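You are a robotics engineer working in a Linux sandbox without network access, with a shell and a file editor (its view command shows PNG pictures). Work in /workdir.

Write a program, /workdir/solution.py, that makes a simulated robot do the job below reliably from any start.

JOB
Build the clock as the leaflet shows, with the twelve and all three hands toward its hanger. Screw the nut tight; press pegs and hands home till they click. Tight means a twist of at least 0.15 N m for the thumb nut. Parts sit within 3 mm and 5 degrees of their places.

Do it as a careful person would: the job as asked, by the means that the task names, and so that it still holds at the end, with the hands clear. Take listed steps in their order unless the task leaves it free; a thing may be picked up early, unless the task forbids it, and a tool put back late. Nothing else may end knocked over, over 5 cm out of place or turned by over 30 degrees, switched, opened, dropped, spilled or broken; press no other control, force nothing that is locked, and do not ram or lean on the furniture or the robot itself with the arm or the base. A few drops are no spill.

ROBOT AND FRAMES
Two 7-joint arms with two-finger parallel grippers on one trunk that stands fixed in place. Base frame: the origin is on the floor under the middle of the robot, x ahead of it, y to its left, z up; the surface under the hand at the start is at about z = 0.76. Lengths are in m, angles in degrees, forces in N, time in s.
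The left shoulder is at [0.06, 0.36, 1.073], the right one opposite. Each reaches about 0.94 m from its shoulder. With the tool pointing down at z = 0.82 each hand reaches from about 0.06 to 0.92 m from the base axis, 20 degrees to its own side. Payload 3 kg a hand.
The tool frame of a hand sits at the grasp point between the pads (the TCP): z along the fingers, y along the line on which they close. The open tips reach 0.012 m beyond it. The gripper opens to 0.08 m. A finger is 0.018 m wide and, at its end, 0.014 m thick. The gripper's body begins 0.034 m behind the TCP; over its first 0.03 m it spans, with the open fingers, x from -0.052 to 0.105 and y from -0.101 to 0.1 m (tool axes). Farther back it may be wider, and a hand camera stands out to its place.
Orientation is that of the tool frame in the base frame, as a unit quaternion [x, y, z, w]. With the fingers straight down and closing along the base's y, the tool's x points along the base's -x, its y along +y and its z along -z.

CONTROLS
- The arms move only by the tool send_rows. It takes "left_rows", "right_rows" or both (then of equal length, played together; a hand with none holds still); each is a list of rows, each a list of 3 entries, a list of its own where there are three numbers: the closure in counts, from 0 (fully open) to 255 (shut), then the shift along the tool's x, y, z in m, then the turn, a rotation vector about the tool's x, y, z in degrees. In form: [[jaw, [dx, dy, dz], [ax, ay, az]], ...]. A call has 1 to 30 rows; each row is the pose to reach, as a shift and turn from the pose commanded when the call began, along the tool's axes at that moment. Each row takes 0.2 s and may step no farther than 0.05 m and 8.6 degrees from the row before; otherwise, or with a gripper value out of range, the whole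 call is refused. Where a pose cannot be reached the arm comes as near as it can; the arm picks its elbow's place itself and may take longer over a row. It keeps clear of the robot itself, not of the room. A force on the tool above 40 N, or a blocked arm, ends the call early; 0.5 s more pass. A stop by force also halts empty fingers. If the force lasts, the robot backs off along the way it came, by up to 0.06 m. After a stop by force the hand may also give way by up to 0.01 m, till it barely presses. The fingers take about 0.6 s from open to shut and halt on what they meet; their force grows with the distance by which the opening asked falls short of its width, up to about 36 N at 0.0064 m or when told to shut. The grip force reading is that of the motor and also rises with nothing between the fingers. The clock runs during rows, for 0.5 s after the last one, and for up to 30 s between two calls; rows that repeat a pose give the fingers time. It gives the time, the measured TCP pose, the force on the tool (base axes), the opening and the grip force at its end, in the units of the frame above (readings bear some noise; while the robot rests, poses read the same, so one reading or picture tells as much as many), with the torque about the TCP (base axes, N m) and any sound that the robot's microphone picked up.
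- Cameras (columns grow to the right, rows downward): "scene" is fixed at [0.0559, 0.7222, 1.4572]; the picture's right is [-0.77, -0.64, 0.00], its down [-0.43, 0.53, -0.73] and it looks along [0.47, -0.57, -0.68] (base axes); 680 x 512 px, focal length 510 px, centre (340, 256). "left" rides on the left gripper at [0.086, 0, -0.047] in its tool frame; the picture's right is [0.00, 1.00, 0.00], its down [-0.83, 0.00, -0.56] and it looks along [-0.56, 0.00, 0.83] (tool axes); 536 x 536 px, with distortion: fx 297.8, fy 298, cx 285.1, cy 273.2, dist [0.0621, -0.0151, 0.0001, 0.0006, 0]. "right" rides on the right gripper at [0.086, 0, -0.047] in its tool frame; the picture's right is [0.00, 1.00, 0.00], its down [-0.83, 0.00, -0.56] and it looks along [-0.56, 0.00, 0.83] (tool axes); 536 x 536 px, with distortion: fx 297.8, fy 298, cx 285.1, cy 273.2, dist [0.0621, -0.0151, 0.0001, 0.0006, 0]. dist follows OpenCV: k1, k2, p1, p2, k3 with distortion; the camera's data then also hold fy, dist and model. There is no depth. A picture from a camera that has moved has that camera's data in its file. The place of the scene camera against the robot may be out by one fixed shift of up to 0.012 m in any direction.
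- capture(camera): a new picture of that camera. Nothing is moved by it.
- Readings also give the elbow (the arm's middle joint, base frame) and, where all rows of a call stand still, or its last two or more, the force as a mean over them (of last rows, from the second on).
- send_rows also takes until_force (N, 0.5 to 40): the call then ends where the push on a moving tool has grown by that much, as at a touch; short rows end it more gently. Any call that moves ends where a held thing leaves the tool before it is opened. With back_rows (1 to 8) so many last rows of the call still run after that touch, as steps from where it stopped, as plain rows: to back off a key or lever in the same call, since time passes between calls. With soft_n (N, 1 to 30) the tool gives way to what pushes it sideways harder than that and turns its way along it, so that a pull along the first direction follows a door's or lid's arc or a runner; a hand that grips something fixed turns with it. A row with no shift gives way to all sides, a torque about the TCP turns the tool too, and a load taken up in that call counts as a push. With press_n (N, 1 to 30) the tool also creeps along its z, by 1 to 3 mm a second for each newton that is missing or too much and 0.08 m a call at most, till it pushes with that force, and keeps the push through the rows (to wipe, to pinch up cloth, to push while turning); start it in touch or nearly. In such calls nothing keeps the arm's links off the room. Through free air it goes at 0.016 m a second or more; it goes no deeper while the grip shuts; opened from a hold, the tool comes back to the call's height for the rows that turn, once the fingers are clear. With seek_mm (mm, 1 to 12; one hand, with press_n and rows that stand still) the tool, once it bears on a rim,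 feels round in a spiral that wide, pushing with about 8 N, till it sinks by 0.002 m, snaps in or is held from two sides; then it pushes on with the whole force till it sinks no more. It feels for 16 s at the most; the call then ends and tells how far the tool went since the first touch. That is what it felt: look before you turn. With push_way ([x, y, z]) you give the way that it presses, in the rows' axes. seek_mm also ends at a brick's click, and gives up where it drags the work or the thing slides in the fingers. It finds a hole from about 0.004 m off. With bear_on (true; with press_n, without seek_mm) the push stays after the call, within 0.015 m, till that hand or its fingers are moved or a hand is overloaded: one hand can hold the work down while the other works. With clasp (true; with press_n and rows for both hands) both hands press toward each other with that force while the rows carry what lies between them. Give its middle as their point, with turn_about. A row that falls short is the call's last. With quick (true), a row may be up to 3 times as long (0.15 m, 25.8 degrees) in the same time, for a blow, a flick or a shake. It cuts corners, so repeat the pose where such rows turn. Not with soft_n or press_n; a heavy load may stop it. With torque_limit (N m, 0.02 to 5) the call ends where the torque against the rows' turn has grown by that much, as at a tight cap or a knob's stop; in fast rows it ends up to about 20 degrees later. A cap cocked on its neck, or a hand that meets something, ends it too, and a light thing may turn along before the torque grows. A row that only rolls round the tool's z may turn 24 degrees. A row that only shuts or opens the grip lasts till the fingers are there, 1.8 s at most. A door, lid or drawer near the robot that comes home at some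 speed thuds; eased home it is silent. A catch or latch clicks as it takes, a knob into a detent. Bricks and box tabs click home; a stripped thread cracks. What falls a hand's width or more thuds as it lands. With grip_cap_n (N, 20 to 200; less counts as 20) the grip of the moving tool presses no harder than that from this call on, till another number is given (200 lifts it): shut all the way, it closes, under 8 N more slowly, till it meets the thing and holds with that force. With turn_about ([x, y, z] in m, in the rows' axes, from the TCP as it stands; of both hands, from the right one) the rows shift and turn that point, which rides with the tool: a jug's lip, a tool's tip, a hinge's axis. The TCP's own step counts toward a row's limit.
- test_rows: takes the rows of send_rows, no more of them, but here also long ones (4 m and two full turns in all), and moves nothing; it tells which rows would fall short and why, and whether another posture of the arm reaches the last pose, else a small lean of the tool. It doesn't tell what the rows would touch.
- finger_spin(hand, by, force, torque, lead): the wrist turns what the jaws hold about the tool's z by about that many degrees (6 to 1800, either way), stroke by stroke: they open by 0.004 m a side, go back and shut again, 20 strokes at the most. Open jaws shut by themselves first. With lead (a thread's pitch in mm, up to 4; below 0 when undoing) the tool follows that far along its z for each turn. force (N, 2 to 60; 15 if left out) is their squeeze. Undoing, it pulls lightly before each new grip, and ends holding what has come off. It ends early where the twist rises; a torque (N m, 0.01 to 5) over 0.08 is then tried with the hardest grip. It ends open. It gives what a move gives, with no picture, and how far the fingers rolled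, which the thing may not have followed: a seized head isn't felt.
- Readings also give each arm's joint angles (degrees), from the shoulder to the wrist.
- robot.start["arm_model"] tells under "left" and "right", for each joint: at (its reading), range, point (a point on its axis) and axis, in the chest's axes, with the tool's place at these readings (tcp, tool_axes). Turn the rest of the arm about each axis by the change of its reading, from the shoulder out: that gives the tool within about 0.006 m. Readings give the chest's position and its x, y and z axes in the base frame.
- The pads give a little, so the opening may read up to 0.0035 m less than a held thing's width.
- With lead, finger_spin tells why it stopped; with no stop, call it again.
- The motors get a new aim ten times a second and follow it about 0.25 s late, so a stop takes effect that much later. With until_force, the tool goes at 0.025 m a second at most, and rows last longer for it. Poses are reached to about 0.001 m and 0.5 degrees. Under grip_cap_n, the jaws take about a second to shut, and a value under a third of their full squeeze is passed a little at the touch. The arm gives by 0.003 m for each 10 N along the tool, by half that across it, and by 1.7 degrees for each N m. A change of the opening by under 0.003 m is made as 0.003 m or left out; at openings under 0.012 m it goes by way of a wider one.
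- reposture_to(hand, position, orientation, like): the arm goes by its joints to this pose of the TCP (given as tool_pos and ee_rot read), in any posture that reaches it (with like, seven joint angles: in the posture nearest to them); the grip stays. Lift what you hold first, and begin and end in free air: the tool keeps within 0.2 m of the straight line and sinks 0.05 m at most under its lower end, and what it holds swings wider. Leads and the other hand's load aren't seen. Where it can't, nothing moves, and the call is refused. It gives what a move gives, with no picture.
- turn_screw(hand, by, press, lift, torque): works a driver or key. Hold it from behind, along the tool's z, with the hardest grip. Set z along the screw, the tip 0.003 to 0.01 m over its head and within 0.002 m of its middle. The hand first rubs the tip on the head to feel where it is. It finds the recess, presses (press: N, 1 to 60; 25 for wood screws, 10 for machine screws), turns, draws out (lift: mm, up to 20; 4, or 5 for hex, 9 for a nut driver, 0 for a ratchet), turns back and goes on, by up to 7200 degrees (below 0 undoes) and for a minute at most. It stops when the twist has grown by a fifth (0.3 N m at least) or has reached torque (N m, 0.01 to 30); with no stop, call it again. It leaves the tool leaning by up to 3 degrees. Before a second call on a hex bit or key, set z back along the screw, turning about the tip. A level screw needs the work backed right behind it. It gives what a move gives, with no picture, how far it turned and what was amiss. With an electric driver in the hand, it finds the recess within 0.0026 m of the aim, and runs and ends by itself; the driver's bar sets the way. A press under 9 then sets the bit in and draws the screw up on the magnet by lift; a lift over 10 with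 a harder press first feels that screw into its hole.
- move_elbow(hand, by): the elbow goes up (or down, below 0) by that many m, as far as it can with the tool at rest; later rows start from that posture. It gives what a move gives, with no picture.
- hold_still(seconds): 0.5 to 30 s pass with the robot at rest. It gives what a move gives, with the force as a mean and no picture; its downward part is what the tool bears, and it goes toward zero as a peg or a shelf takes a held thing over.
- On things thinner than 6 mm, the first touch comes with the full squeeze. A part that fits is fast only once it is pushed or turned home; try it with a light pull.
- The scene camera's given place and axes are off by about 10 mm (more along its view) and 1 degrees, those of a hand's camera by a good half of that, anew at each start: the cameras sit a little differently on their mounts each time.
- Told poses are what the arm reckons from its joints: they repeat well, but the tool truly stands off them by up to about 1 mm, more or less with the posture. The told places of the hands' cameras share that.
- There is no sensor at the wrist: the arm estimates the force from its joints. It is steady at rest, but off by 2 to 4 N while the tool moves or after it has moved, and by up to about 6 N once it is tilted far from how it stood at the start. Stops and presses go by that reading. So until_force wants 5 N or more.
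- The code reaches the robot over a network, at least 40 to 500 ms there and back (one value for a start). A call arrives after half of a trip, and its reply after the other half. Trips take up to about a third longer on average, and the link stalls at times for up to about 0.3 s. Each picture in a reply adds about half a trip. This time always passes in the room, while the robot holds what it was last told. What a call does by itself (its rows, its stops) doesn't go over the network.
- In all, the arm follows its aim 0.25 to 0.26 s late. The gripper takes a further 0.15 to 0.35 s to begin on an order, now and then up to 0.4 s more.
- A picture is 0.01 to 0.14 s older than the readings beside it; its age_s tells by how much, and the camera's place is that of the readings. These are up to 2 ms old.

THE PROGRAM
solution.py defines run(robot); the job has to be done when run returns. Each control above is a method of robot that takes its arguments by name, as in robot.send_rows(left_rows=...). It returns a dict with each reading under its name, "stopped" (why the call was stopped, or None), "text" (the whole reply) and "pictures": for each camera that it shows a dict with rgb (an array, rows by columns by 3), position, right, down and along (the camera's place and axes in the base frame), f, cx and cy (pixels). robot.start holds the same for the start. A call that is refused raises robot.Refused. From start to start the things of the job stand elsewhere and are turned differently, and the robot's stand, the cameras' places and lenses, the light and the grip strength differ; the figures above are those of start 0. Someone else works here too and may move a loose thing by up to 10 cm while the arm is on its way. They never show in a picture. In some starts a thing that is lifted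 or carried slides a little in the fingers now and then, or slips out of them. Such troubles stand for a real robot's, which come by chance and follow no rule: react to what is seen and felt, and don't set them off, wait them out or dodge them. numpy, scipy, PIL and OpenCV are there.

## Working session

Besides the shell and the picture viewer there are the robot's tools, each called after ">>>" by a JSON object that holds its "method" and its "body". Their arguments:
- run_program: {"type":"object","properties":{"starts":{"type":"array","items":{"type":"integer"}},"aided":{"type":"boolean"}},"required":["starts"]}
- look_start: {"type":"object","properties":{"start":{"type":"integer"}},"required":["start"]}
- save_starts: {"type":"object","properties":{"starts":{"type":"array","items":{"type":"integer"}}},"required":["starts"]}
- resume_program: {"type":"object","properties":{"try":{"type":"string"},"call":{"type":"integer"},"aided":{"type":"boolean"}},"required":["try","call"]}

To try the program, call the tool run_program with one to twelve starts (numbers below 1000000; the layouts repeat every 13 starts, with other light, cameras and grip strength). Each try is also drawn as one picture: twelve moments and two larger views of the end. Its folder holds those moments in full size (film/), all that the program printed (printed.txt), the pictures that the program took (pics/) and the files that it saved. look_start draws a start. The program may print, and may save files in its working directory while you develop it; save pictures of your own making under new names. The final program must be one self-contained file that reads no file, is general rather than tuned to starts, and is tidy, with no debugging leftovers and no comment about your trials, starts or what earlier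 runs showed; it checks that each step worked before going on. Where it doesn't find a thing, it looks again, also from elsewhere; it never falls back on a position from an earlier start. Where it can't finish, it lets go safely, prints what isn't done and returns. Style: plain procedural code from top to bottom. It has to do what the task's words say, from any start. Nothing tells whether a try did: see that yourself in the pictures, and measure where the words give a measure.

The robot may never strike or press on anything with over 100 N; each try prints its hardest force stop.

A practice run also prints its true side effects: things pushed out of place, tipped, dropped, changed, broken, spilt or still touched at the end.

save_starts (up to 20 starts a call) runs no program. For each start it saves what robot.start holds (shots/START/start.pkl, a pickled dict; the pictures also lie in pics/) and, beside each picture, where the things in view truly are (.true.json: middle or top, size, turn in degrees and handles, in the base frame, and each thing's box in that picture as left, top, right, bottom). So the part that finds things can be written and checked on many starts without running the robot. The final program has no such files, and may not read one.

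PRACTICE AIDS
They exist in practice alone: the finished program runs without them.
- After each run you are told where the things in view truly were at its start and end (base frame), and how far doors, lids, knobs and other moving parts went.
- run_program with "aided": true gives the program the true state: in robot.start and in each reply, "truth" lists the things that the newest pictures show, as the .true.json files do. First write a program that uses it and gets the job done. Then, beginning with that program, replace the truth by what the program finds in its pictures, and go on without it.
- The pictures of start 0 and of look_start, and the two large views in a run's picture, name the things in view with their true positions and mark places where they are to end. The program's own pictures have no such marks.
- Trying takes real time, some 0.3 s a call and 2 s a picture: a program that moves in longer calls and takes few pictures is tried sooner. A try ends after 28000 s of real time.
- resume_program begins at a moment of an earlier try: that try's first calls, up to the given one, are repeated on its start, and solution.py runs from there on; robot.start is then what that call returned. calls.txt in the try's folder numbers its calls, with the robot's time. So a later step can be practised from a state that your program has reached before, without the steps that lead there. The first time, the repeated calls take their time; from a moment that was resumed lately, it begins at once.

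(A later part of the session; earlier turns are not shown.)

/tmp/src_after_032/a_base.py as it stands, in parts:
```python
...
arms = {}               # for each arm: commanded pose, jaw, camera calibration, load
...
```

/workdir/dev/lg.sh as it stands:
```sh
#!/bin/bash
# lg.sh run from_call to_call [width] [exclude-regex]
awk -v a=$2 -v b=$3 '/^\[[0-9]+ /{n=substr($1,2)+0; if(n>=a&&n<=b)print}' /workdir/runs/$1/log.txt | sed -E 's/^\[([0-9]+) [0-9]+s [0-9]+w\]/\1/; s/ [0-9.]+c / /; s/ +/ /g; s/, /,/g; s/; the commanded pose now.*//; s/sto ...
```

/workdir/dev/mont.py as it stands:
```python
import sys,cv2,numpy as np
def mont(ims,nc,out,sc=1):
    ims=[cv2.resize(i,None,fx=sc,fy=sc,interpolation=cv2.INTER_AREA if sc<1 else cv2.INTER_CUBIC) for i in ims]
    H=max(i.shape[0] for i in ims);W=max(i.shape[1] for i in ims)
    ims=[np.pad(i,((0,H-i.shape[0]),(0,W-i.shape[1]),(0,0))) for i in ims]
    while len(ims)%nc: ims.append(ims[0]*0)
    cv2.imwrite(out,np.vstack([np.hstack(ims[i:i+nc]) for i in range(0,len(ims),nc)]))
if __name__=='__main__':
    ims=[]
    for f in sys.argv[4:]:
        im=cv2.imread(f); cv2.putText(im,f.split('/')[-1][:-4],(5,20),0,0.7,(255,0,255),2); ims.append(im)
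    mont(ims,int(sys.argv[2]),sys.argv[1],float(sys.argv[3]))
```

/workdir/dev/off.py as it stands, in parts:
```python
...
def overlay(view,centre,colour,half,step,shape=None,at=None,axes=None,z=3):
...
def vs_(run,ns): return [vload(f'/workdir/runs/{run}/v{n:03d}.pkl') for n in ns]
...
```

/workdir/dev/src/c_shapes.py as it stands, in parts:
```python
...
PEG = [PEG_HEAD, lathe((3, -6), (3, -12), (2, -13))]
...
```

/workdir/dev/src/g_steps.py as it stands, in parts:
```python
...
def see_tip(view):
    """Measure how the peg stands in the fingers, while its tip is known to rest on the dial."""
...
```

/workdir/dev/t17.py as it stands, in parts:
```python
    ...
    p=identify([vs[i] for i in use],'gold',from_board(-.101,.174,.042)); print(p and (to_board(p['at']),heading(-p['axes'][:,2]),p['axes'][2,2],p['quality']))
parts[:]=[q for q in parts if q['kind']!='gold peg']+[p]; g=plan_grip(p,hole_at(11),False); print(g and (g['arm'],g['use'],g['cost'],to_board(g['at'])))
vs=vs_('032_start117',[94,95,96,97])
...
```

```bash
cd /workdir; dev/lg.sh 033_start123 0 500 250 'prior|step_aside|plan_grip|look_again|track_dial|survey|bear_on|hand_over' | sed 's/gold peg//; s/true yaw[-0-9]*//' | cut -c1-200
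```

```text
2 see_load v1 left hold[-0.3,0.1,8.8] ax[ 0.03 0. -1. ]  b[-123.2,188.4,83.3] up1.00 hd172.5 err[-2.2,-0.1,-0.2]  tilt13
4 left {'press_n': 7} [0.4965,0.066,0.8275] F [-1.0,-0.2,7.5] gap 0.0129 []
4 touch_with_peg v1 0.8275 miss[-0.0,-0.1,0.6]
5 see_tip v2 left hold[1.1,-0.2,8.4] ax[ 0.16 -0. -0.99]  b[-132.5,190.8,50.2] up0.99 hd165.6 err[-0.8,0.3,-0.3]  tilt13 true peg-hole[-9.8,0.6,-0.3] mine tip-hole[-10.9,0.4,-0.4]
8 left {'press_n': 7} [0.4929,0.0666,0.8272] F [-1.9,-0.8,6.2] gap 0.0129 []
8 touch_with_peg v2 0.8272 miss[-0.9,0.1,0.0]
9 see_tip v3 left hold[2.4,-0.2,8.4] ax[ 0.07 0. -1. ]  b[-133.7,191.2,50.1] up1.00 hd-17.9 err[0.8,-0.5,-0.4]  tilt5 true peg-hole[-11.9,0.1,-1.9] mine tip-hole[-9.2,0.7,-1.5]
12 left {'press_n': 7} [0.5046,0.0644,0.8271] F [-0.9,-0.7,7.6] gap 0.0129 []
12 touch_with_peg v3 0.8271 miss[0.6,-0.6,0.3]
15 left {'press_n': 7} [0.5054,0.0639,0.8269] F [0.2,0.4,8.0] gap 0.0129 []
15 touch_with_peg v3 0.8269 miss[0.4,-0.1,0.5]
18 left {'press_n': 7} [0.5033,0.0644,0.8272] F [-1.1,1.2,5.7] gap 0.0129 []
18 touch_with_peg v3 0.8272 miss[0.5,-0.2,0.2]
21 left {'press_n': 7} [0.5041,0.0626,0.8267] F [1.0,-0.7,7.3] gap 0.0129 []
21 touch_with_peg v3 0.8267 miss[0.5,0.3,0.7]
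22 left {'press_n': 22,'seek_mm': 2} [0.5065,0.0645,0.8188] F [-0.9,-1.7,1.7] gap 0.0125 ['the left tool went since the first touch: [0.0025,0.0018,-0.0078]','stopped in row 3 (left hand): it sank and
36 pick_up v5 left hand over gap 0.0046
39 see_load v6 left hold[-14.7,-0.0,10.6] ax[-0.98 0. -0.17]  b[0.3,-52.6,101.9] up0.77 hd90.2 err[0.4,2.1,1.2]  tilt70
49 see_load v8 right hold[-0.3,0.0,9.2] ax[ 0.01 -0. -1. ]  b[-123.8,189.3,83.2] up1.00 hd-166.2 err[-3.8,0.7,-0.3]  tilt30
51 right {'press_n': 7} [0.4971,0.0669,0.8261] F [-3.6,-2.0,7.5] gap 0.0125 []
51 touch_with_peg v8 0.8261 miss[0.6,-0.0,2.4]
52 see_tip v9 right hold[6.9,-0.0,7.3] ax[-0.07 0. -1. ]  b[-126.6,190.6,50.2] up1.00 hd-14.1 err[3.8,-1.0,0.7]  tilt33 true peg-hole[-7.9,0.1,-0.1] mine tip-hole[-2.1,0.4,-0.0]
55 right {'press_n': 7} [0.4897,0.0696,0.8254] F [-2.1,-1.8,7.1] gap 0.0125 []
55 touch_with_peg v9 0.8254 miss[-0.1,-0.5,1.7]
56 see_tip v10 right hold[6.9,-0.0,7.3] ax[-0.07 0. -1. ]  b[-134.6,193.5,49.0] up1.00 hd-38.5 err[4.5,-1.0,0.5]  tilt41 true peg-hole[-17.3,-0.6,1.2] mine tip-hole[-11.5,-0.0,2.0]
59 right {'press_n': 7} [0.5009,0.0673,0.8252] F [-2.6,-2.0,6.2] gap 0.0125 []
59 touch_with_peg v10 0.8252 miss[0.2,-0.7,1.9]
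62 right {'press_n': 7} [0.5023,0.0661,0.8246] F [-3.1,-1.9,6.1] gap 0.0125 []
62 touch_with_peg v10 0.8246 miss[0.8,-0.1,2.4]
63 right {'press_n': 22,'seek_mm': 2} [0.5051,0.0651,0.8187] F [-0.9,-0.8,-0.5] gap 0.0125 ['the right tool went since the first touch: [0.003,-0.0011,-0.0058]','stopped in row 3 (right hand): it sank
67 peg_stands v11 5 True
73 right {'press_n': 28} [0.5124,0.0666,0.8313] F [0.3,-5.7,27.6] gap 0.0 []
74 press_from_above v12 right False
76 peg_stands v13 5 True
81 right {uf7} [0.5073,0.0645,0.8324] F [-1.0,-1.5,-0.1] gap 0.0 ["TOUCH r14
82 right {'press_n': 28} [0.5104,0.0687,0.8314] F [-2.2,0.5,28.4] gap 0.0 []
83 press_from_above v14 right False
85 peg_stands v15 5 False
85 PRINT Setback: the  does not stand in the hole of the 5. 
100 peg_stands v21 5 False
115 pick_up v25 right shift gap 0.0125
121 put_down v25 right None
131 left {uf6} [0.5156,0.0607,0.83] F [-2.2,0.3,6.5] gap 0.0026 ["TOUCH r3
133 PRINT Setback: the fingers did not close on the . 
151 peg_stands v33 5 False
167 pick_up v37 left hand over gap 0.005
172 see_load v38 left hold[-14.9,0.0,11.2] ax[-0.98 -0. 0.22]  b[0.8,-53.4,104.6] up0.63 hd90.1 err[-0.2,0.8,-0.6]  tilt50
182 see_load v40 right hold[-0.2,-0.0,8.3] ax[ 0.02 -0. -1. ]  b[-122.1,189.6,84.2] up1.00 hd-165.6 err[-1.1,-0.0,0.7]  tilt1
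184 right {'press_n': 7} [0.4968,0.0676,0.827] F [-3.4,-3.7,9.3] gap 0.0129 []
184 touch_with_peg v40 0.8270 miss[0.4,-0.5,0.3]
185 see_tip v41 right hold[0.0,-0.1,8.2] ax[ 0.02 -0. -1. ]  b[-133.3,193.4,50.1] up1.00 hd97.8 err[-1.2,-0.1,0.6]  tilt1 true peg-hole[-10.4,-1.4,-0.1] mine tip-hole[-9.8,-0.3,-0.1]
188 right {'press_n': 7} [0.5059,0.0653,0.8252] F [-2.1,-1.0,7.0] gap 0.0129 []
188 touch_with_peg v41 0.8252 miss[-0.3,-0.2,2.1]
189 right {'press_n': 22,'seek_mm': 2} [0.5061,0.0647,0.8184] F [-1.2,0.0,2.1] gap 0.0129 ['the right tool went since the first touch: [0.0003,-0.0005,-0.007]','heard: snap','stopped in row 3 (right h
191 attempt v41 ==== set_peg 5 True
204 pick_up v44 right hand over gap 0.005
208 see_load v45 right hold[-15.1,-0.0,7.3] ax[-1. 0. 0.]  b[-0.2,-18.9,105.4] up0.70 hd-90.3 err[-0.1,-1.0,0.9]  tilt45
218 see_load v47 left hold[-0.1,-0.1,8.5] ax[ 0.01 -0. -1. ]  b[-121.6,262.0,83.4] up1.00 hd-52.8 err[0.6,-1.6,-0.2]  tilt1
220 left {'press_n': 7} [0.5127,0.1265,0.8275] F [-0.4,-0.1,3.9] gap 0.0129 []
220 touch_with_peg v47 0.8275 miss[0.5,-0.8,1.0]
221 see_tip v48 left hold[1.5,-0.3,7.4] ax[ 0.03 -0. -1. ]  b[-118.1,252.9,51.4] up1.00 hd-56.6 err[0.1,-0.7,1.9]  tilt1 true peg-hole[-9.1,-0.3,-0.1] mine tip-hole[-9.5,-0.9,-0.1]
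224 left {'press_n': 7} [0.5092,0.1341,0.8261] F [-1.1,0.8,6.2] gap 0.0129 []
224 touch_with_peg v48 0.8261 miss[-0.2,-0.2,1.6]
225 left {'press_n': 22,'seek_mm': 2} [0.5099,0.1326,0.8192] F [-0.8,-1.5,4.5] gap 0.0129 ['the left tool went since the first touch: [0.0009,-0.0016,-0.0067]','stopped in row 3 (left hand): it sank a
229 peg_stands v49 7 False
229 PRINT Setback: the  does not stand in the hole of the 7. 
247 peg_stands v55 7 False
256 pick_up v57 left fit gap 0.0129
258 see_load v58 left hold[-0.3,-0.0,7.3] ax[-0.02 0. -1. ]  b[-121.2,260.6,85.9] up1.00 hd126.1 err[1.9,-3.9,-2.6]  tilt16
260 left {'press_n': 7} [0.5125,0.1272,0.8262] F [-2.4,-0.2,6.4] gap 0.0129 []
260 touch_with_peg v58 0.8262 miss[0.8,-0.0,1.3]
261 see_tip v59 left hold[4.8,-0.3,6.2] ax[-0.09 -0. -1. ]  b[-120.0,256.5,51.2] up1.00 hd113.5 err[-1.0,0.1,0.7]  tilt15 true peg-hole[-6.0,0.4,0.1] mine tip-hole[-4.3,-0.5,0.1]
264 left {'press_n': 7} [0.5099,0.1321,0.8258] F [-0.7,-0.4,3.8] gap 0.0129 []
264 touch_with_peg v59 0.8258 miss[0.3,-0.5,1.0]
265 left {'press_n': 22,'seek_mm': 2} [0.5104,0.131,0.8194] F [-0.8,-1.5,1.9] gap 0.0129 ['the left tool went since the first touch: [0.0004,-0.0011,-0.005]','stopped in row 3 (left hand): it sank and
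270 peg_stands v60 7 False
270 PRINT Setback: the  does not stand in the hole of the 7. 
285 peg_stands v66 7 False
294 pick_up v68 left shift gap 0.0129
299 put_down v68 left None
320 left {uf6} [0.4739,0.2328,0.7932] F [0.0,-1.5,0.1] gap 0.0096 ["TOUCH r3
322 pick_up v74 left hand over gap 0.005
327 see_load v75 left hold[0.2,-0.2,19.7] ax[-0.01 0. 1. ]  b[-0.1,20.4,160.0] up0.01 hd90.3 err[-0.0,0.3,1.9]  tilt91
339 see_load v77 right hold[-0.2,-0.0,8.9] ax[ 0.01 -0. -1. ]  b[-122.0,261.2,84.1] up1.00 hd134.4 err[-0.9,1.7,-0.4]  tilt2
341 right {'press_n': 7} [0.5024,0.1458,0.8272] F [-2.4,-2.8,7.3] gap 0.0129 []
341 touch_with_peg v77 0.8272 miss[0.1,-0.5,1.2]
342 see_tip v78 right hold[2.0,-0.1,8.0] ax[ 0.01 -0. -1. ]  b[-126.6,269.7,50.5] up1.00 hd-30.1 err[-0.5,0.1,1.0]  tilt0 true peg-hole[-8.7,-0.8,-0.1] mine tip-hole[-7.9,-0.1,-0.1]
345 right {'press_n': 7} [0.5064,0.1387,0.8254] F [-1.1,-2.0,5.4] gap 0.0129 []
345 touch_with_peg v78 0.8254 miss[0.2,0.1,2.1]
346 right {'press_n': 22,'seek_mm': 2} [0.5064,0.1386,0.8183] F [-1.9,-0.9,1.2] gap 0.0129 ['the right tool went since the first touch: [0.0,-0.0002,-0.0069]','heard: snap','stopped in row 3 (right ha
348 attempt v78 ==== set_peg 7 True
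360 pick_up v80 right hand over gap 0.005
363 see_load v81 right hold[-15.1,-0.0,7.1] ax[-1. 0. 0.01]  b[0.2,-18.8,105.6] up0.70 hd-89.8 err[-0.7,0.1,-0.9]  tilt43
373 see_load v83 left hold[-0.4,-0.2,7.4] ax[ 0.01 0. -1. ]  b[-96.3,288.6,85.0] up1.00 hd-99.9 err[-0.2,-0.0,1.4]  tilt2
375 left {'press_n': 7} [0.5312,0.1515,0.8277] F [-2.4,0.0,6.7] gap 0.0129 []
375 touch_with_peg v83 0.8277 miss[-0.1,-0.3,-0.0]
376 see_tip v84 left hold[0.2,-0.1,7.3] ax[ 0.03 0. -1. ]  b[-98.7,276.6,51.3] up1.00 hd-108.2 err[0.4,-0.0,1.8]  tilt3 true peg-hole[-11.7,0.0,-0.1] mine tip-hole[-11.2,0.3,-0.1]
379 left {'press_n': 7} [0.5337,0.1622,0.8267] F [1.0,-0.7,3.5] gap 0.0129 []
379 touch_with_peg v84 0.8267 miss[0.8,-0.4,1.0]
380 left {'press_n': 22,'seek_mm': 2} [0.5341,0.1626,0.8183] F [0.1,-0.9,1.4] gap 0.0129 ['the left tool went since the first touch: [0.0001,0.0005,-0.0072]','heard: snap','stopped in row 3 (left hand
382 attempt v84 ==== set_peg 8 True
394 pick_up v86 left shift gap 0.0046
401 put_down v86 left None
412 pick_up v88 left hand over gap 0.005
417 see_load v89 left hold[-15.2,0.0,6.0] ax[-1. 0. 0.]  b[-0.1,-49.7,106.8] up0.71 hd90.0 err[-0.0,1.2,0.4]  tilt45
427 see_load v91 right hold[-0.1,-0.2,9.0] ax[ 0.01 -0. -1. ]  b[-25.1,287.5,84.8] up1.00 hd-130.4 err[-2.0,-1.1,0.3]  tilt1
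429 right {'press_n': 7} [0.5973,0.1564,0.8274] F [-3.4,-2.9,7.7] gap 0.0129 []
429 touch_with_peg v91 0.8274 miss[0.8,0.4,1.9]
430 see_tip v92 right hold[1.4,0.0,7.4] ax[-0.04 -0. -1. ]  b[-31.8,282.4,51.4] up1.00 hd26.5 err[0.6,-0.1,1.9]  tilt1 true peg-hole[-9.6,0.6,-0.2] mine tip-hole[-8.3,0.9,-0.1]
433 right {'press_n': 7} [0.6052,0.1618,0.8261] F [-3.5,-2.2,5.1] gap 0.0129 []
433 touch_with_peg v92 0.8261 miss[0.6,-0.1,1.7]
434 right {'press_n': 22,'seek_mm': 2} [0.6054,0.1618,0.8185] F [-1.6,-1.0,1.8] gap 0.0129 ['the right tool went since the first touch: [0.0003,0.0,-0.0074]','heard: snap','stopped in row 3 (right han
436 attempt v92 ==== set_peg 10 True
446 pick_up v94 right shift gap 0.0125
451 put_down v94 right None
462 pick_up v96 right hand over gap 0.005
465 see_load v97 right hold[-15.1,-0.0,7.2] ax[-1. 0. 0.]  b[0.1,-19.0,105.2] up0.70 hd-90.0 err[-0.8,-1.1,0.7]  tilt45
474 see_load v99 left hold[-0.2,-0.3,7.9] ax[ 0.01 0. -1. ]  b[2.3,260.3,85.6] up1.00 hd-166.7 err[-1.6,0.7,0.1]  tilt0
476 left {'press_n': 7} [0.6212,0.1388,0.8274] F [-1.5,-1.3,5.7] gap 0.0129 []
476 touch_with_peg v99 0.8274 miss[-0.8,-0.7,0.9]
477 see_tip v100 left hold[2.2,-0.2,6.8] ax[ 0.02 -0. -1. ]  b[-6.5,263.7,51.4] up1.00 hd173.3 err[1.6,0.1,1.9]  tilt1 true peg-hole[-10.5,0.8,-0.1] mine tip-hole[-9.2,0.0,-0.1]
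480 left {'press_n': 7} [0.6303,0.136,0.8272] F [-0.6,-1.1,6.1] gap 0.0129 []
480 touch_with_peg v100 0.8272 miss[0.4,-0.0,-0.0]
483 left {'press_n': 7} [0.6313,0.1356,0.8256] F [0.1,-2.2,5.6] gap 0.0129 []
483 touch_with_peg v100 0.8256 miss[0.1,0.2,1.6]
484 left {'press_n': 22,'seek_mm': 2} [0.6318,0.1358,0.8187] F [0.1,-2.9,2.9] gap 0.0129 ['the left tool went since the first touch: [0.0003,0.0,-0.0066]','heard: snap','stopped in row 3 (left hand): 
486 attempt v100 ==== set_peg 11 True
```

```bash
cd /workdir/dev; cat > t18.py <<'E'
exec(open('off.py').read())
ims=[]
for n in (2,3,9,41,48,59,78,100):
    v=vs_('033_start123',[n])[0]; a=v['arm']; see_tip(v); l=arms[a]['load']
    at,ax=v['at']+v['axes']@l['at'],v['axes']@l['axes']
    ims.append(cv2.resize(overlay(v,at-0.005*Z,'not white',0.018,0.0003,PEG,at,ax),(380,380)))
cv2.imwrite('/tmp/o.png',np.vstack([np.hstack(ims[:4]),np.hstack(ims[4:])]))
E
python t18.py
```

```text
(no output)
```

View /tmp/o.png

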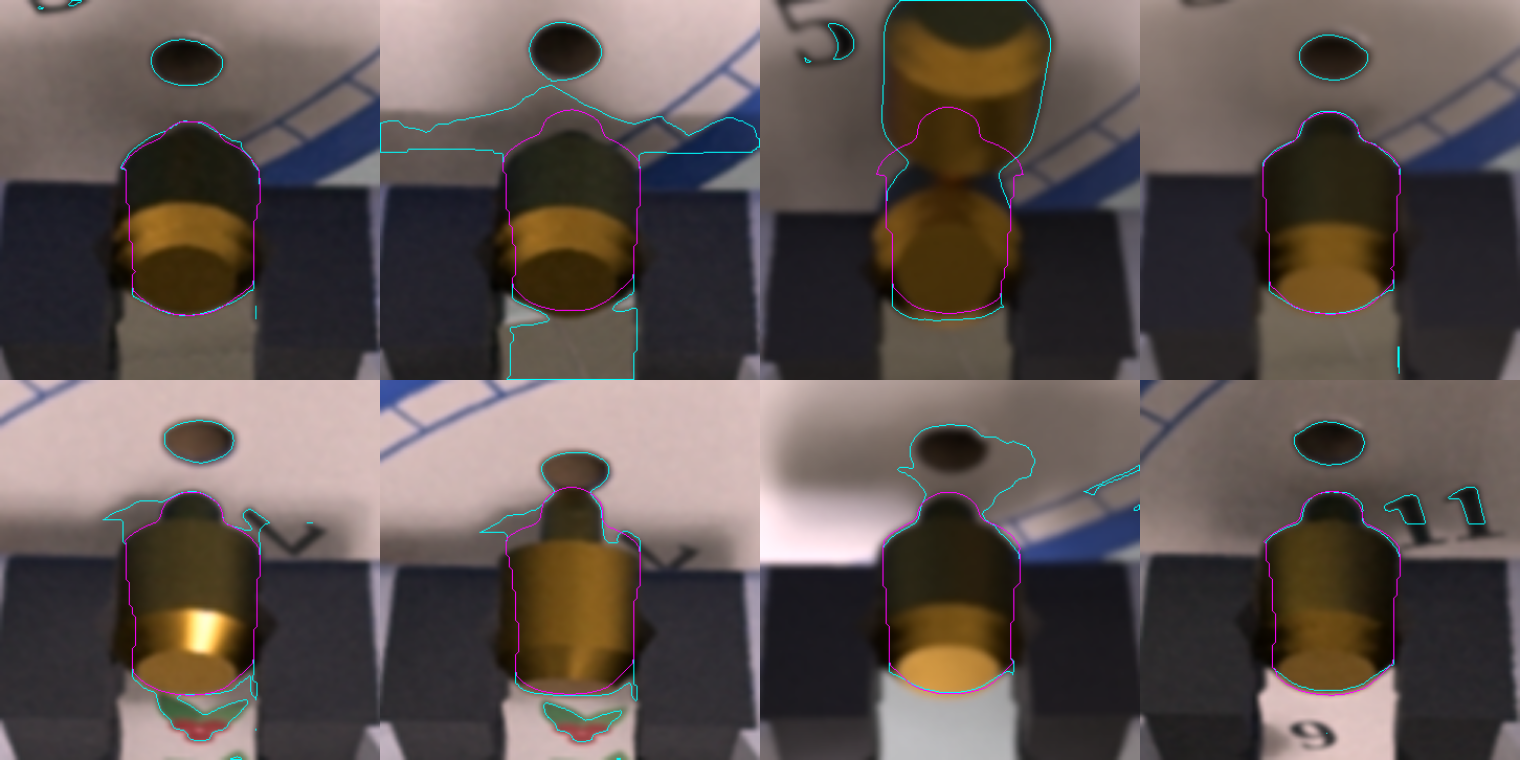

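```bash
cd /workdir; wc -l dev/src/*.py; cat dev/src/a_base.py dev/src/b_camera.py
```

```text
   215 dev/src/a_base.py
   145 dev/src/b_camera.py
   138 dev/src/c_shapes.py
   321 dev/src/d_room.py
   410 dev/src/e_find.py
   531 dev/src/f_grip.py
   526 dev/src/g_steps.py
  2286 total
"""Build the wall clock of the leaflet with two arms and their hand cameras.

Lengths are in metres, angles in degrees and forces in newtons. A pose is a position ("at") and
a rotation matrix ("axes") in the base frame. The board frame has its origin on the work mat,
under the middle of the peg tray.
"""
import cv2
import numpy as np
from numpy.linalg import norm
from scipy import ndimage
from scipy.optimize import least_squares
from scipy.spatial.transform import Rotation

X, Y, Z = np.eye(3)
ARMS = ('right', 'left')
OTHER = {'left': 'right', 'right': 'left'}
SIDE = {'left': 1, 'right': -1}

FINGER_TIP = 0.012      # how far the tips reach beyond the TCP
FULL_OPENING = 0.08
TOUCH = 7               # force that ends a guarded move

robot_state = {}        # the robot, its newest readings and its arm model
arms = {}               # for each arm: commanded pose, jaw, camera calibration, load
board = {}              # the board frame and what is known of the clock
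parts = []              # the loose parts as they were last seen


class Setback(Exception):
    """A step went wrong in a way that another attempt may put right."""


# ---------------------------------------------------------------- geometry

def unit(vector):
    return vector / norm(vector)


def turn(axis, degrees):
    return cv2.Rodrigues(np.radians(degrees) * np.asarray(axis, float))[0]


def rotation_vector(axes):
    return Rotation.from_matrix(axes).as_rotvec(degrees=True)


def attitude(yaw, pitch=0, roll=0):
    """Tool axes. All zero: fingers down, camera toward the robot. Pitch lifts the camera."""
    return turn(Z, yaw) @ np.diag([-1., 1., -1.]) @ turn(Y, pitch) @ turn(X, roll)


def align(start, end):
    """The least rotation that takes one direction into another."""
    axis = np.cross(start, end)
    if norm(axis) < 1e-9:
        return np.eye(3) if start @ end > 0 else turn(X, 180)
    return turn(unit(axis), angle_between(start, end))


def angle_between(first, second):
    return np.degrees(np.arccos(np.clip(unit(first) @ unit(second), -1, 1)))


def heading(vector):
    return np.degrees(np.arctan2(vector[1], vector[0]))


def wrap(degrees, period=360):
    return (degrees + period / 2) % period - period / 2


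def level(vector):
    return vector * [1, 1, 0]


def at_height(point, height):
    """The point straight above or below, so high over the mat."""
    return np.array([point[0], point[1], board['at'][2] + height])


def from_board(x, y, z):
    return board['at'] + board['axes'] @ [x, y, z]


def to_board(points):
    return (points - board['at']) @ board['axes']


def grid_points(xs, ys, zs):
    return np.stack(np.meshgrid(xs, ys, zs), -1).reshape(-1, 3)


# ---------------------------------------------------------------- readings and kinematics

def call(control, **arguments):
    robot = robot_state['robot']
    try:
        reply = getattr(robot, control)(**arguments)
    except robot.Refused as refusal:
        raise Setback(f'{control} was refused: {refusal}') from None
    robot_state['readings'].update(reply)
    robot_state['clicks'] += any(word in line for line in reply.get('text', '').splitlines()
                                 if line.startswith('heard') for word in ('snap', 'click'))
    return reply


def reading(arm, name):
    return np.array(robot_state['readings'][f'{arm}_{name}'])


def tool_pose(arm):
    return reading(arm, 'tool_pos'), Rotation.from_quat(reading(arm, 'ee_rot')).as_matrix()


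def forward(arm, joints):
    """The tool pose for these joint angles, with a point on each joint's axis and that axis."""
    model = robot_state['model'][arm]
    rotation, shift = robot_state['chest_axes'], robot_state['chest_at']
    points, axes = [], []
    for point, axis, rest, angle in zip(model['point'], model['axis'], model['at'], joints):
        points.append(rotation @ point + shift)
        axes.append(rotation @ axis)
        step = turn(axes[-1], angle - rest)
        rotation, shift = step @ rotation, step @ (shift - points[-1]) + points[-1]
    tool_axes = rotation @ np.transpose(model['tool_axes'])
    return rotation @ model['tcp'] + shift, tool_axes, np.array(points), np.array(axes)


def refine_joints(arm, joints, at, axes):
    """Joint angles near the given ones that reach the pose, the third joint held; or None."""
    joints = np.array(joints, float)
    free = [0, 1, 3, 4, 5, 6]
    for _ in range(25):
        tool_at, tool_axes, points, joint_axes = forward(arm, joints)
        error = np.r_[at - tool_at, 0.3 * cv2.Rodrigues(axes @ tool_axes.T)[0].ravel()]
        if np.abs(error).max() < 3e-4:
            return joints
        slopes = np.r_[np.cross(joint_axes, tool_at - points).T, 0.3 * joint_axes.T][:, free]
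        step = np.degrees(np.linalg.solve(slopes.T @ slopes + 1e-4 * np.eye(6), slopes.T @ error))
        joints[free] += step * min(1, 20 / np.abs(step).max())
    return None


def within_range(arm, joints, spare=4):
    low, high = np.transpose(robot_state['model'][arm]['range'])
    return joints is not None and bool(np.all((joints > low + spare) & (joints < high - spare)))


def solve_joints(arm, at, axes, swing=0):
    """The elbow-up posture for a pose, with the third joint at `swing`; None if out of reach."""
    shoulder = forward(arm, robot_state['model'][arm]['at'])[2][0]
    bearing = heading(at - shoulder)
    lean = rotation_vector(align(-Z, axes[:, 2]))
    upright = align(axes[:, 2], -Z) @ axes
    roll = -SIDE[arm] * (bearing - heading(-upright[:, 0]))
    joints = np.array([-SIDE[arm] * bearing, 20, 0, 130, 0, 30, wrap(roll + 45) - 45])
    easy = shoulder + 0.5 * unit(level(at - shoulder)) + (at[2] - shoulder[2]) * Z
    for share in np.linspace(0, 1, 3 + int(norm(lean) / 25)):
        joints[2] = swing * share
        joints = refine_joints(arm, joints, easy + share * (at - easy), turn(lean, share) @ upright)
        if joints is None:
            return None
    joints[6] = wrap(joints[6] + 45) - 45
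    return joints if within_range(arm, joints) else None


# ---------------------------------------------------------------- short moves

def jaw_count(opening):
    return int(round(255 * (1 - opening / FULL_OPENING)))


def adopt_pose(arm):
    """Take the measured pose for the commanded one, as after a stop or a press."""
    arms[arm]['at'], arms[arm]['axes'] = tool_pose(arm)


def move(arm, at, axes=None, opening=None, step=0.04, **limits):
    """Move the tool in a straight line. Returns the robot's reply."""
    state = arms[arm]
    if opening is not None:
        state['jaw'] = jaw_count(opening)
    if axes is not None:
        state['aim'] = axes
    shift = state['axes'].T @ (at - state['at'])
    spin = rotation_vector(state['axes'].T @ state['aim'])
    count = int(np.clip(np.ceil(max(norm(shift) / step, norm(spin) / 8)), 1, 30))
    rows = [[state['jaw'], (shift * k / count).tolist(), (spin * k / count).tolist()]
            for k in range(1, count + 1)]
    reply = call('send_rows', **{f'{arm}_rows': rows}, **limits)
    adopt_pose(arm)
    if not reply['stopped'] and norm(state['at'] - at) < 0.003:
        state['at'], state['axes'] = at, state['aim']
    return reply


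def stand(arm, count=1, **limits):
    """Send rows that keep the pose, for the fingers or for a press."""
    rows = [[arms[arm]['jaw'], [0, 0, 0], [0, 0, 0]]] * count
    reply = call('send_rows', **{f'{arm}_rows': rows}, **limits)
    if reply['stopped'] or 'press_n' in limits:
        adopt_pose(arm)
    return reply


def set_opening(arm, opening):
    """Open or shut the fingers. Returns the gap that they then have."""
    arms[arm]['jaw'] = jaw_count(opening)
    stand(arm)
    return float(reading(arm, 'finger_gap'))


def back_off(arm, distance):
    """Draw the tool back along its own axis."""
    return move(arm, arms[arm]['at'] - distance * arms[arm]['aim'][:, 2])


# ---------------------------------------------------------------- cameras

CAMERA_AT = np.array([0.086, 0, -0.047])


def told_axes(picture):
    left, _, right = np.linalg.svd(np.transpose([picture['right'], picture['down'], picture['along']]))
    return left @ right


def look(arm):
    """Take a picture with this arm's camera. Its told place also gives the settled tool pose."""
    state = arms[arm]
    picture = call('capture', camera=arm)['pictures'][arm]
    state['axes'] = told_axes(picture) @ state['mount'].T
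    state['at'] = picture['position'] - state['axes'] @ CAMERA_AT - state['offset']
    view = {'arm': arm, 'at': state['at'], 'axes': state['axes'],
            'rgb': cv2.GaussianBlur(picture['rgb'].astype(np.float32), (0, 0), 0.7),
            'focal': np.array([picture['f'], picture.get('fy', picture['f'])]),
            'centre': np.array([picture['cx'], picture['cy']]),
            'warp': np.array(picture.get('dist', np.zeros(5))),
            'gap': float(reading(arm, 'finger_gap'))}
    view['open'] = beside_fingers(view)
    return view


def camera_pose(view, calibration=None):
    """Where the camera was; the calibration is a shift and a turn from its told mount."""
    state = arms[view['arm']]
    calibration = state['calibration'] if calibration is None else calibration
    return (view['at'] + view['axes'] @ (CAMERA_AT + calibration[:3]),
            view['axes'] @ turn(calibration[3:], 1) @ state['mount'])


def project(view, points, calibration=None):
    eye, axes = camera_pose(view, calibration)
    local = (points - eye) @ axes
    depth = np.maximum(local[..., 2], 1e-3)
    x, y = np.clip(local[..., 0] / depth, -1.5, 1.5), np.clip(local[..., 1] / depth, -1.5, 1.5)
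    k1, k2, p1, p2, k3 = view['warp']
    r2 = x * x + y * y
    radial = 1 + r2 * (k1 + r2 * (k2 + r2 * k3))
    bent = np.stack([x * radial + 2 * p1 * x * y + p2 * (r2 + 2 * x * x),
                     y * radial + p1 * (r2 + 2 * y * y) + 2 * p2 * x * y], -1)
    return bent * view['focal'] + view['centre']


def beside_fingers(view):
    """A mask of the picture that is 0 where the gripper's own fingers are."""
    mask = np.ones(view['rgb'].shape[:2], np.uint8)
    inner = view['gap'] / 2
    pad = grid_points([-0.0095, 0.0095], [inner, inner + 0.016], [-0.014, 0.012])
    knuckle = np.r_[grid_points([-0.012, 0.012], [inner + 0.004, inner + 0.019], [-0.004]),
                    grid_points([-0.016, 0.016], [inner + 0.002, inner + 0.034], [-0.034, -0.06])]
    for side in (-1, 1):
        for piece in (pad, knuckle):
            corners = project(view, view['at'] + (piece * [1, side, 1]) @ view['axes'].T)
            cv2.fillConvexPoly(mask, cv2.convexHull(np.round(corners).astype(np.int32)), 0)
    return mask


def sample(view, points):
    """White-balanced colours at a grid of points, and whether each point is in sight."""
    pixels = project(view, points).astype(np.float32)
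    colours = cv2.remap(view['rgb'], pixels, None, cv2.INTER_LINEAR, borderMode=cv2.BORDER_REPLICATE)
    seen = cv2.remap(view['open'], pixels, None, cv2.INTER_NEAREST) > 0
    return colours * arms[view['arm']]['balance'], seen


def plane_points(centre, axes, half, step):
    """A grid in the plane of the first two axes: rows run along the first one."""
    rows, columns = (np.arange(-round(h / step), round(h / step) + 1) * step
                     for h in np.broadcast_to(half, 2))
    return centre + rows[:, None, None] * axes[:, 0] + columns[None, :, None] * axes[:, 1]


def tints(colours):
    """Log brightness, and how much redder than green and greener than blue."""
    red, green, blue = np.moveaxis(np.log(colours + 8), -1, 0)
    return green, red - green, green - blue


def ramp(values, low, high):
    return np.clip((values - low) / (high - low), 0, 1)


def disc(radius):
    size = 2 * int(round(radius)) + 1
    return cv2.getStructuringElement(cv2.MORPH_ELLIPSE, (size, size))


def colour_mask(colours, seen, colour, step):
    """How much each sample looks like a part of this colour, from 0 to 1."""
    light, redness, yellowness = tints(colours)
    if colour == 'gold':
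        mask = ramp(yellowness - np.abs(redness), 0.1, 0.42) * ramp(colours[..., 0] - colours[..., 2], 12, 28)
    elif colour == 'red':
        mask = ramp(redness - 1.5 * np.abs(yellowness), 0.17, 0.5)
    elif colour == 'blue':
        mask = ramp(-yellowness, 0.25, 0.55)
    elif colour == 'not white':
        mask = ramp(colours[..., 2] / np.percentile(colours[..., 2][seen], 85), 0.7, 0.35)
    else:
        # Shadows are dark too, but they keep the mat's green.
        size = 2 * int(0.017 / step) + 1
        shade = cv2.morphologyEx(light, cv2.MORPH_CLOSE, np.ones((size, size), np.uint8)) - light
        not_green = cv2.GaussianBlur(np.clip(redness - yellowness, -0.1, 0.15), (0, 0), 1)
        mask = (ramp(shade * (1 + 4 * not_green), 0.5, 1) * ramp(redness + yellowness, 0.4, 0.25)
                * ramp(-yellowness, 0.45, 0.3))
    mask = (mask * seen).astype(np.float32)
    if colour != 'black':
        # A glint has no colour, but lies between coloured sides.
        bridged = cv2.morphologyEx(mask, cv2.MORPH_CLOSE, disc(0.0025 / step))
        mask = np.where(colours.max(-1) > 215, bridged, mask)
    return mask


def fill_holes(mask):
    solid = mask > 0.5
    return np.where(ndimage.binary_erosion(ndimage.binary_fill_holes(solid), iterations=2), 1, mask)


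def blobs(mask, points, smallest, largest, step):
    """The middles of the round blobs in a mask whose diameter lies in this range."""
    count, labels, stats, _ = cv2.connectedComponentsWithStats(mask.astype(np.uint8))
    found = []
    for label in range(1, count):
        diameter = 2 * np.sqrt(stats[label, cv2.CC_STAT_AREA] / np.pi) * step
        span = stats[label, 2:4].max() * step
        if smallest < diameter < largest and span < 1.15 * diameter + step:
            found.append(points[labels == label].mean(0))
    return found


def dark_spots(view, centre, axes, half):
    """The peg holes that show in a light, flat face."""
    step = 0.0004
    points = plane_points(centre, axes, half, step)
    colours, seen = sample(view, points)
    light = colours.mean(-1)
    size = 2 * int(0.008 / step) + 1
    face = cv2.morphologyEx(light, cv2.MORPH_CLOSE, np.ones((size, size), np.uint8))
    return blobs((light < 0.63 * face) | ~seen, points, 0.004, 0.0085, step)
```

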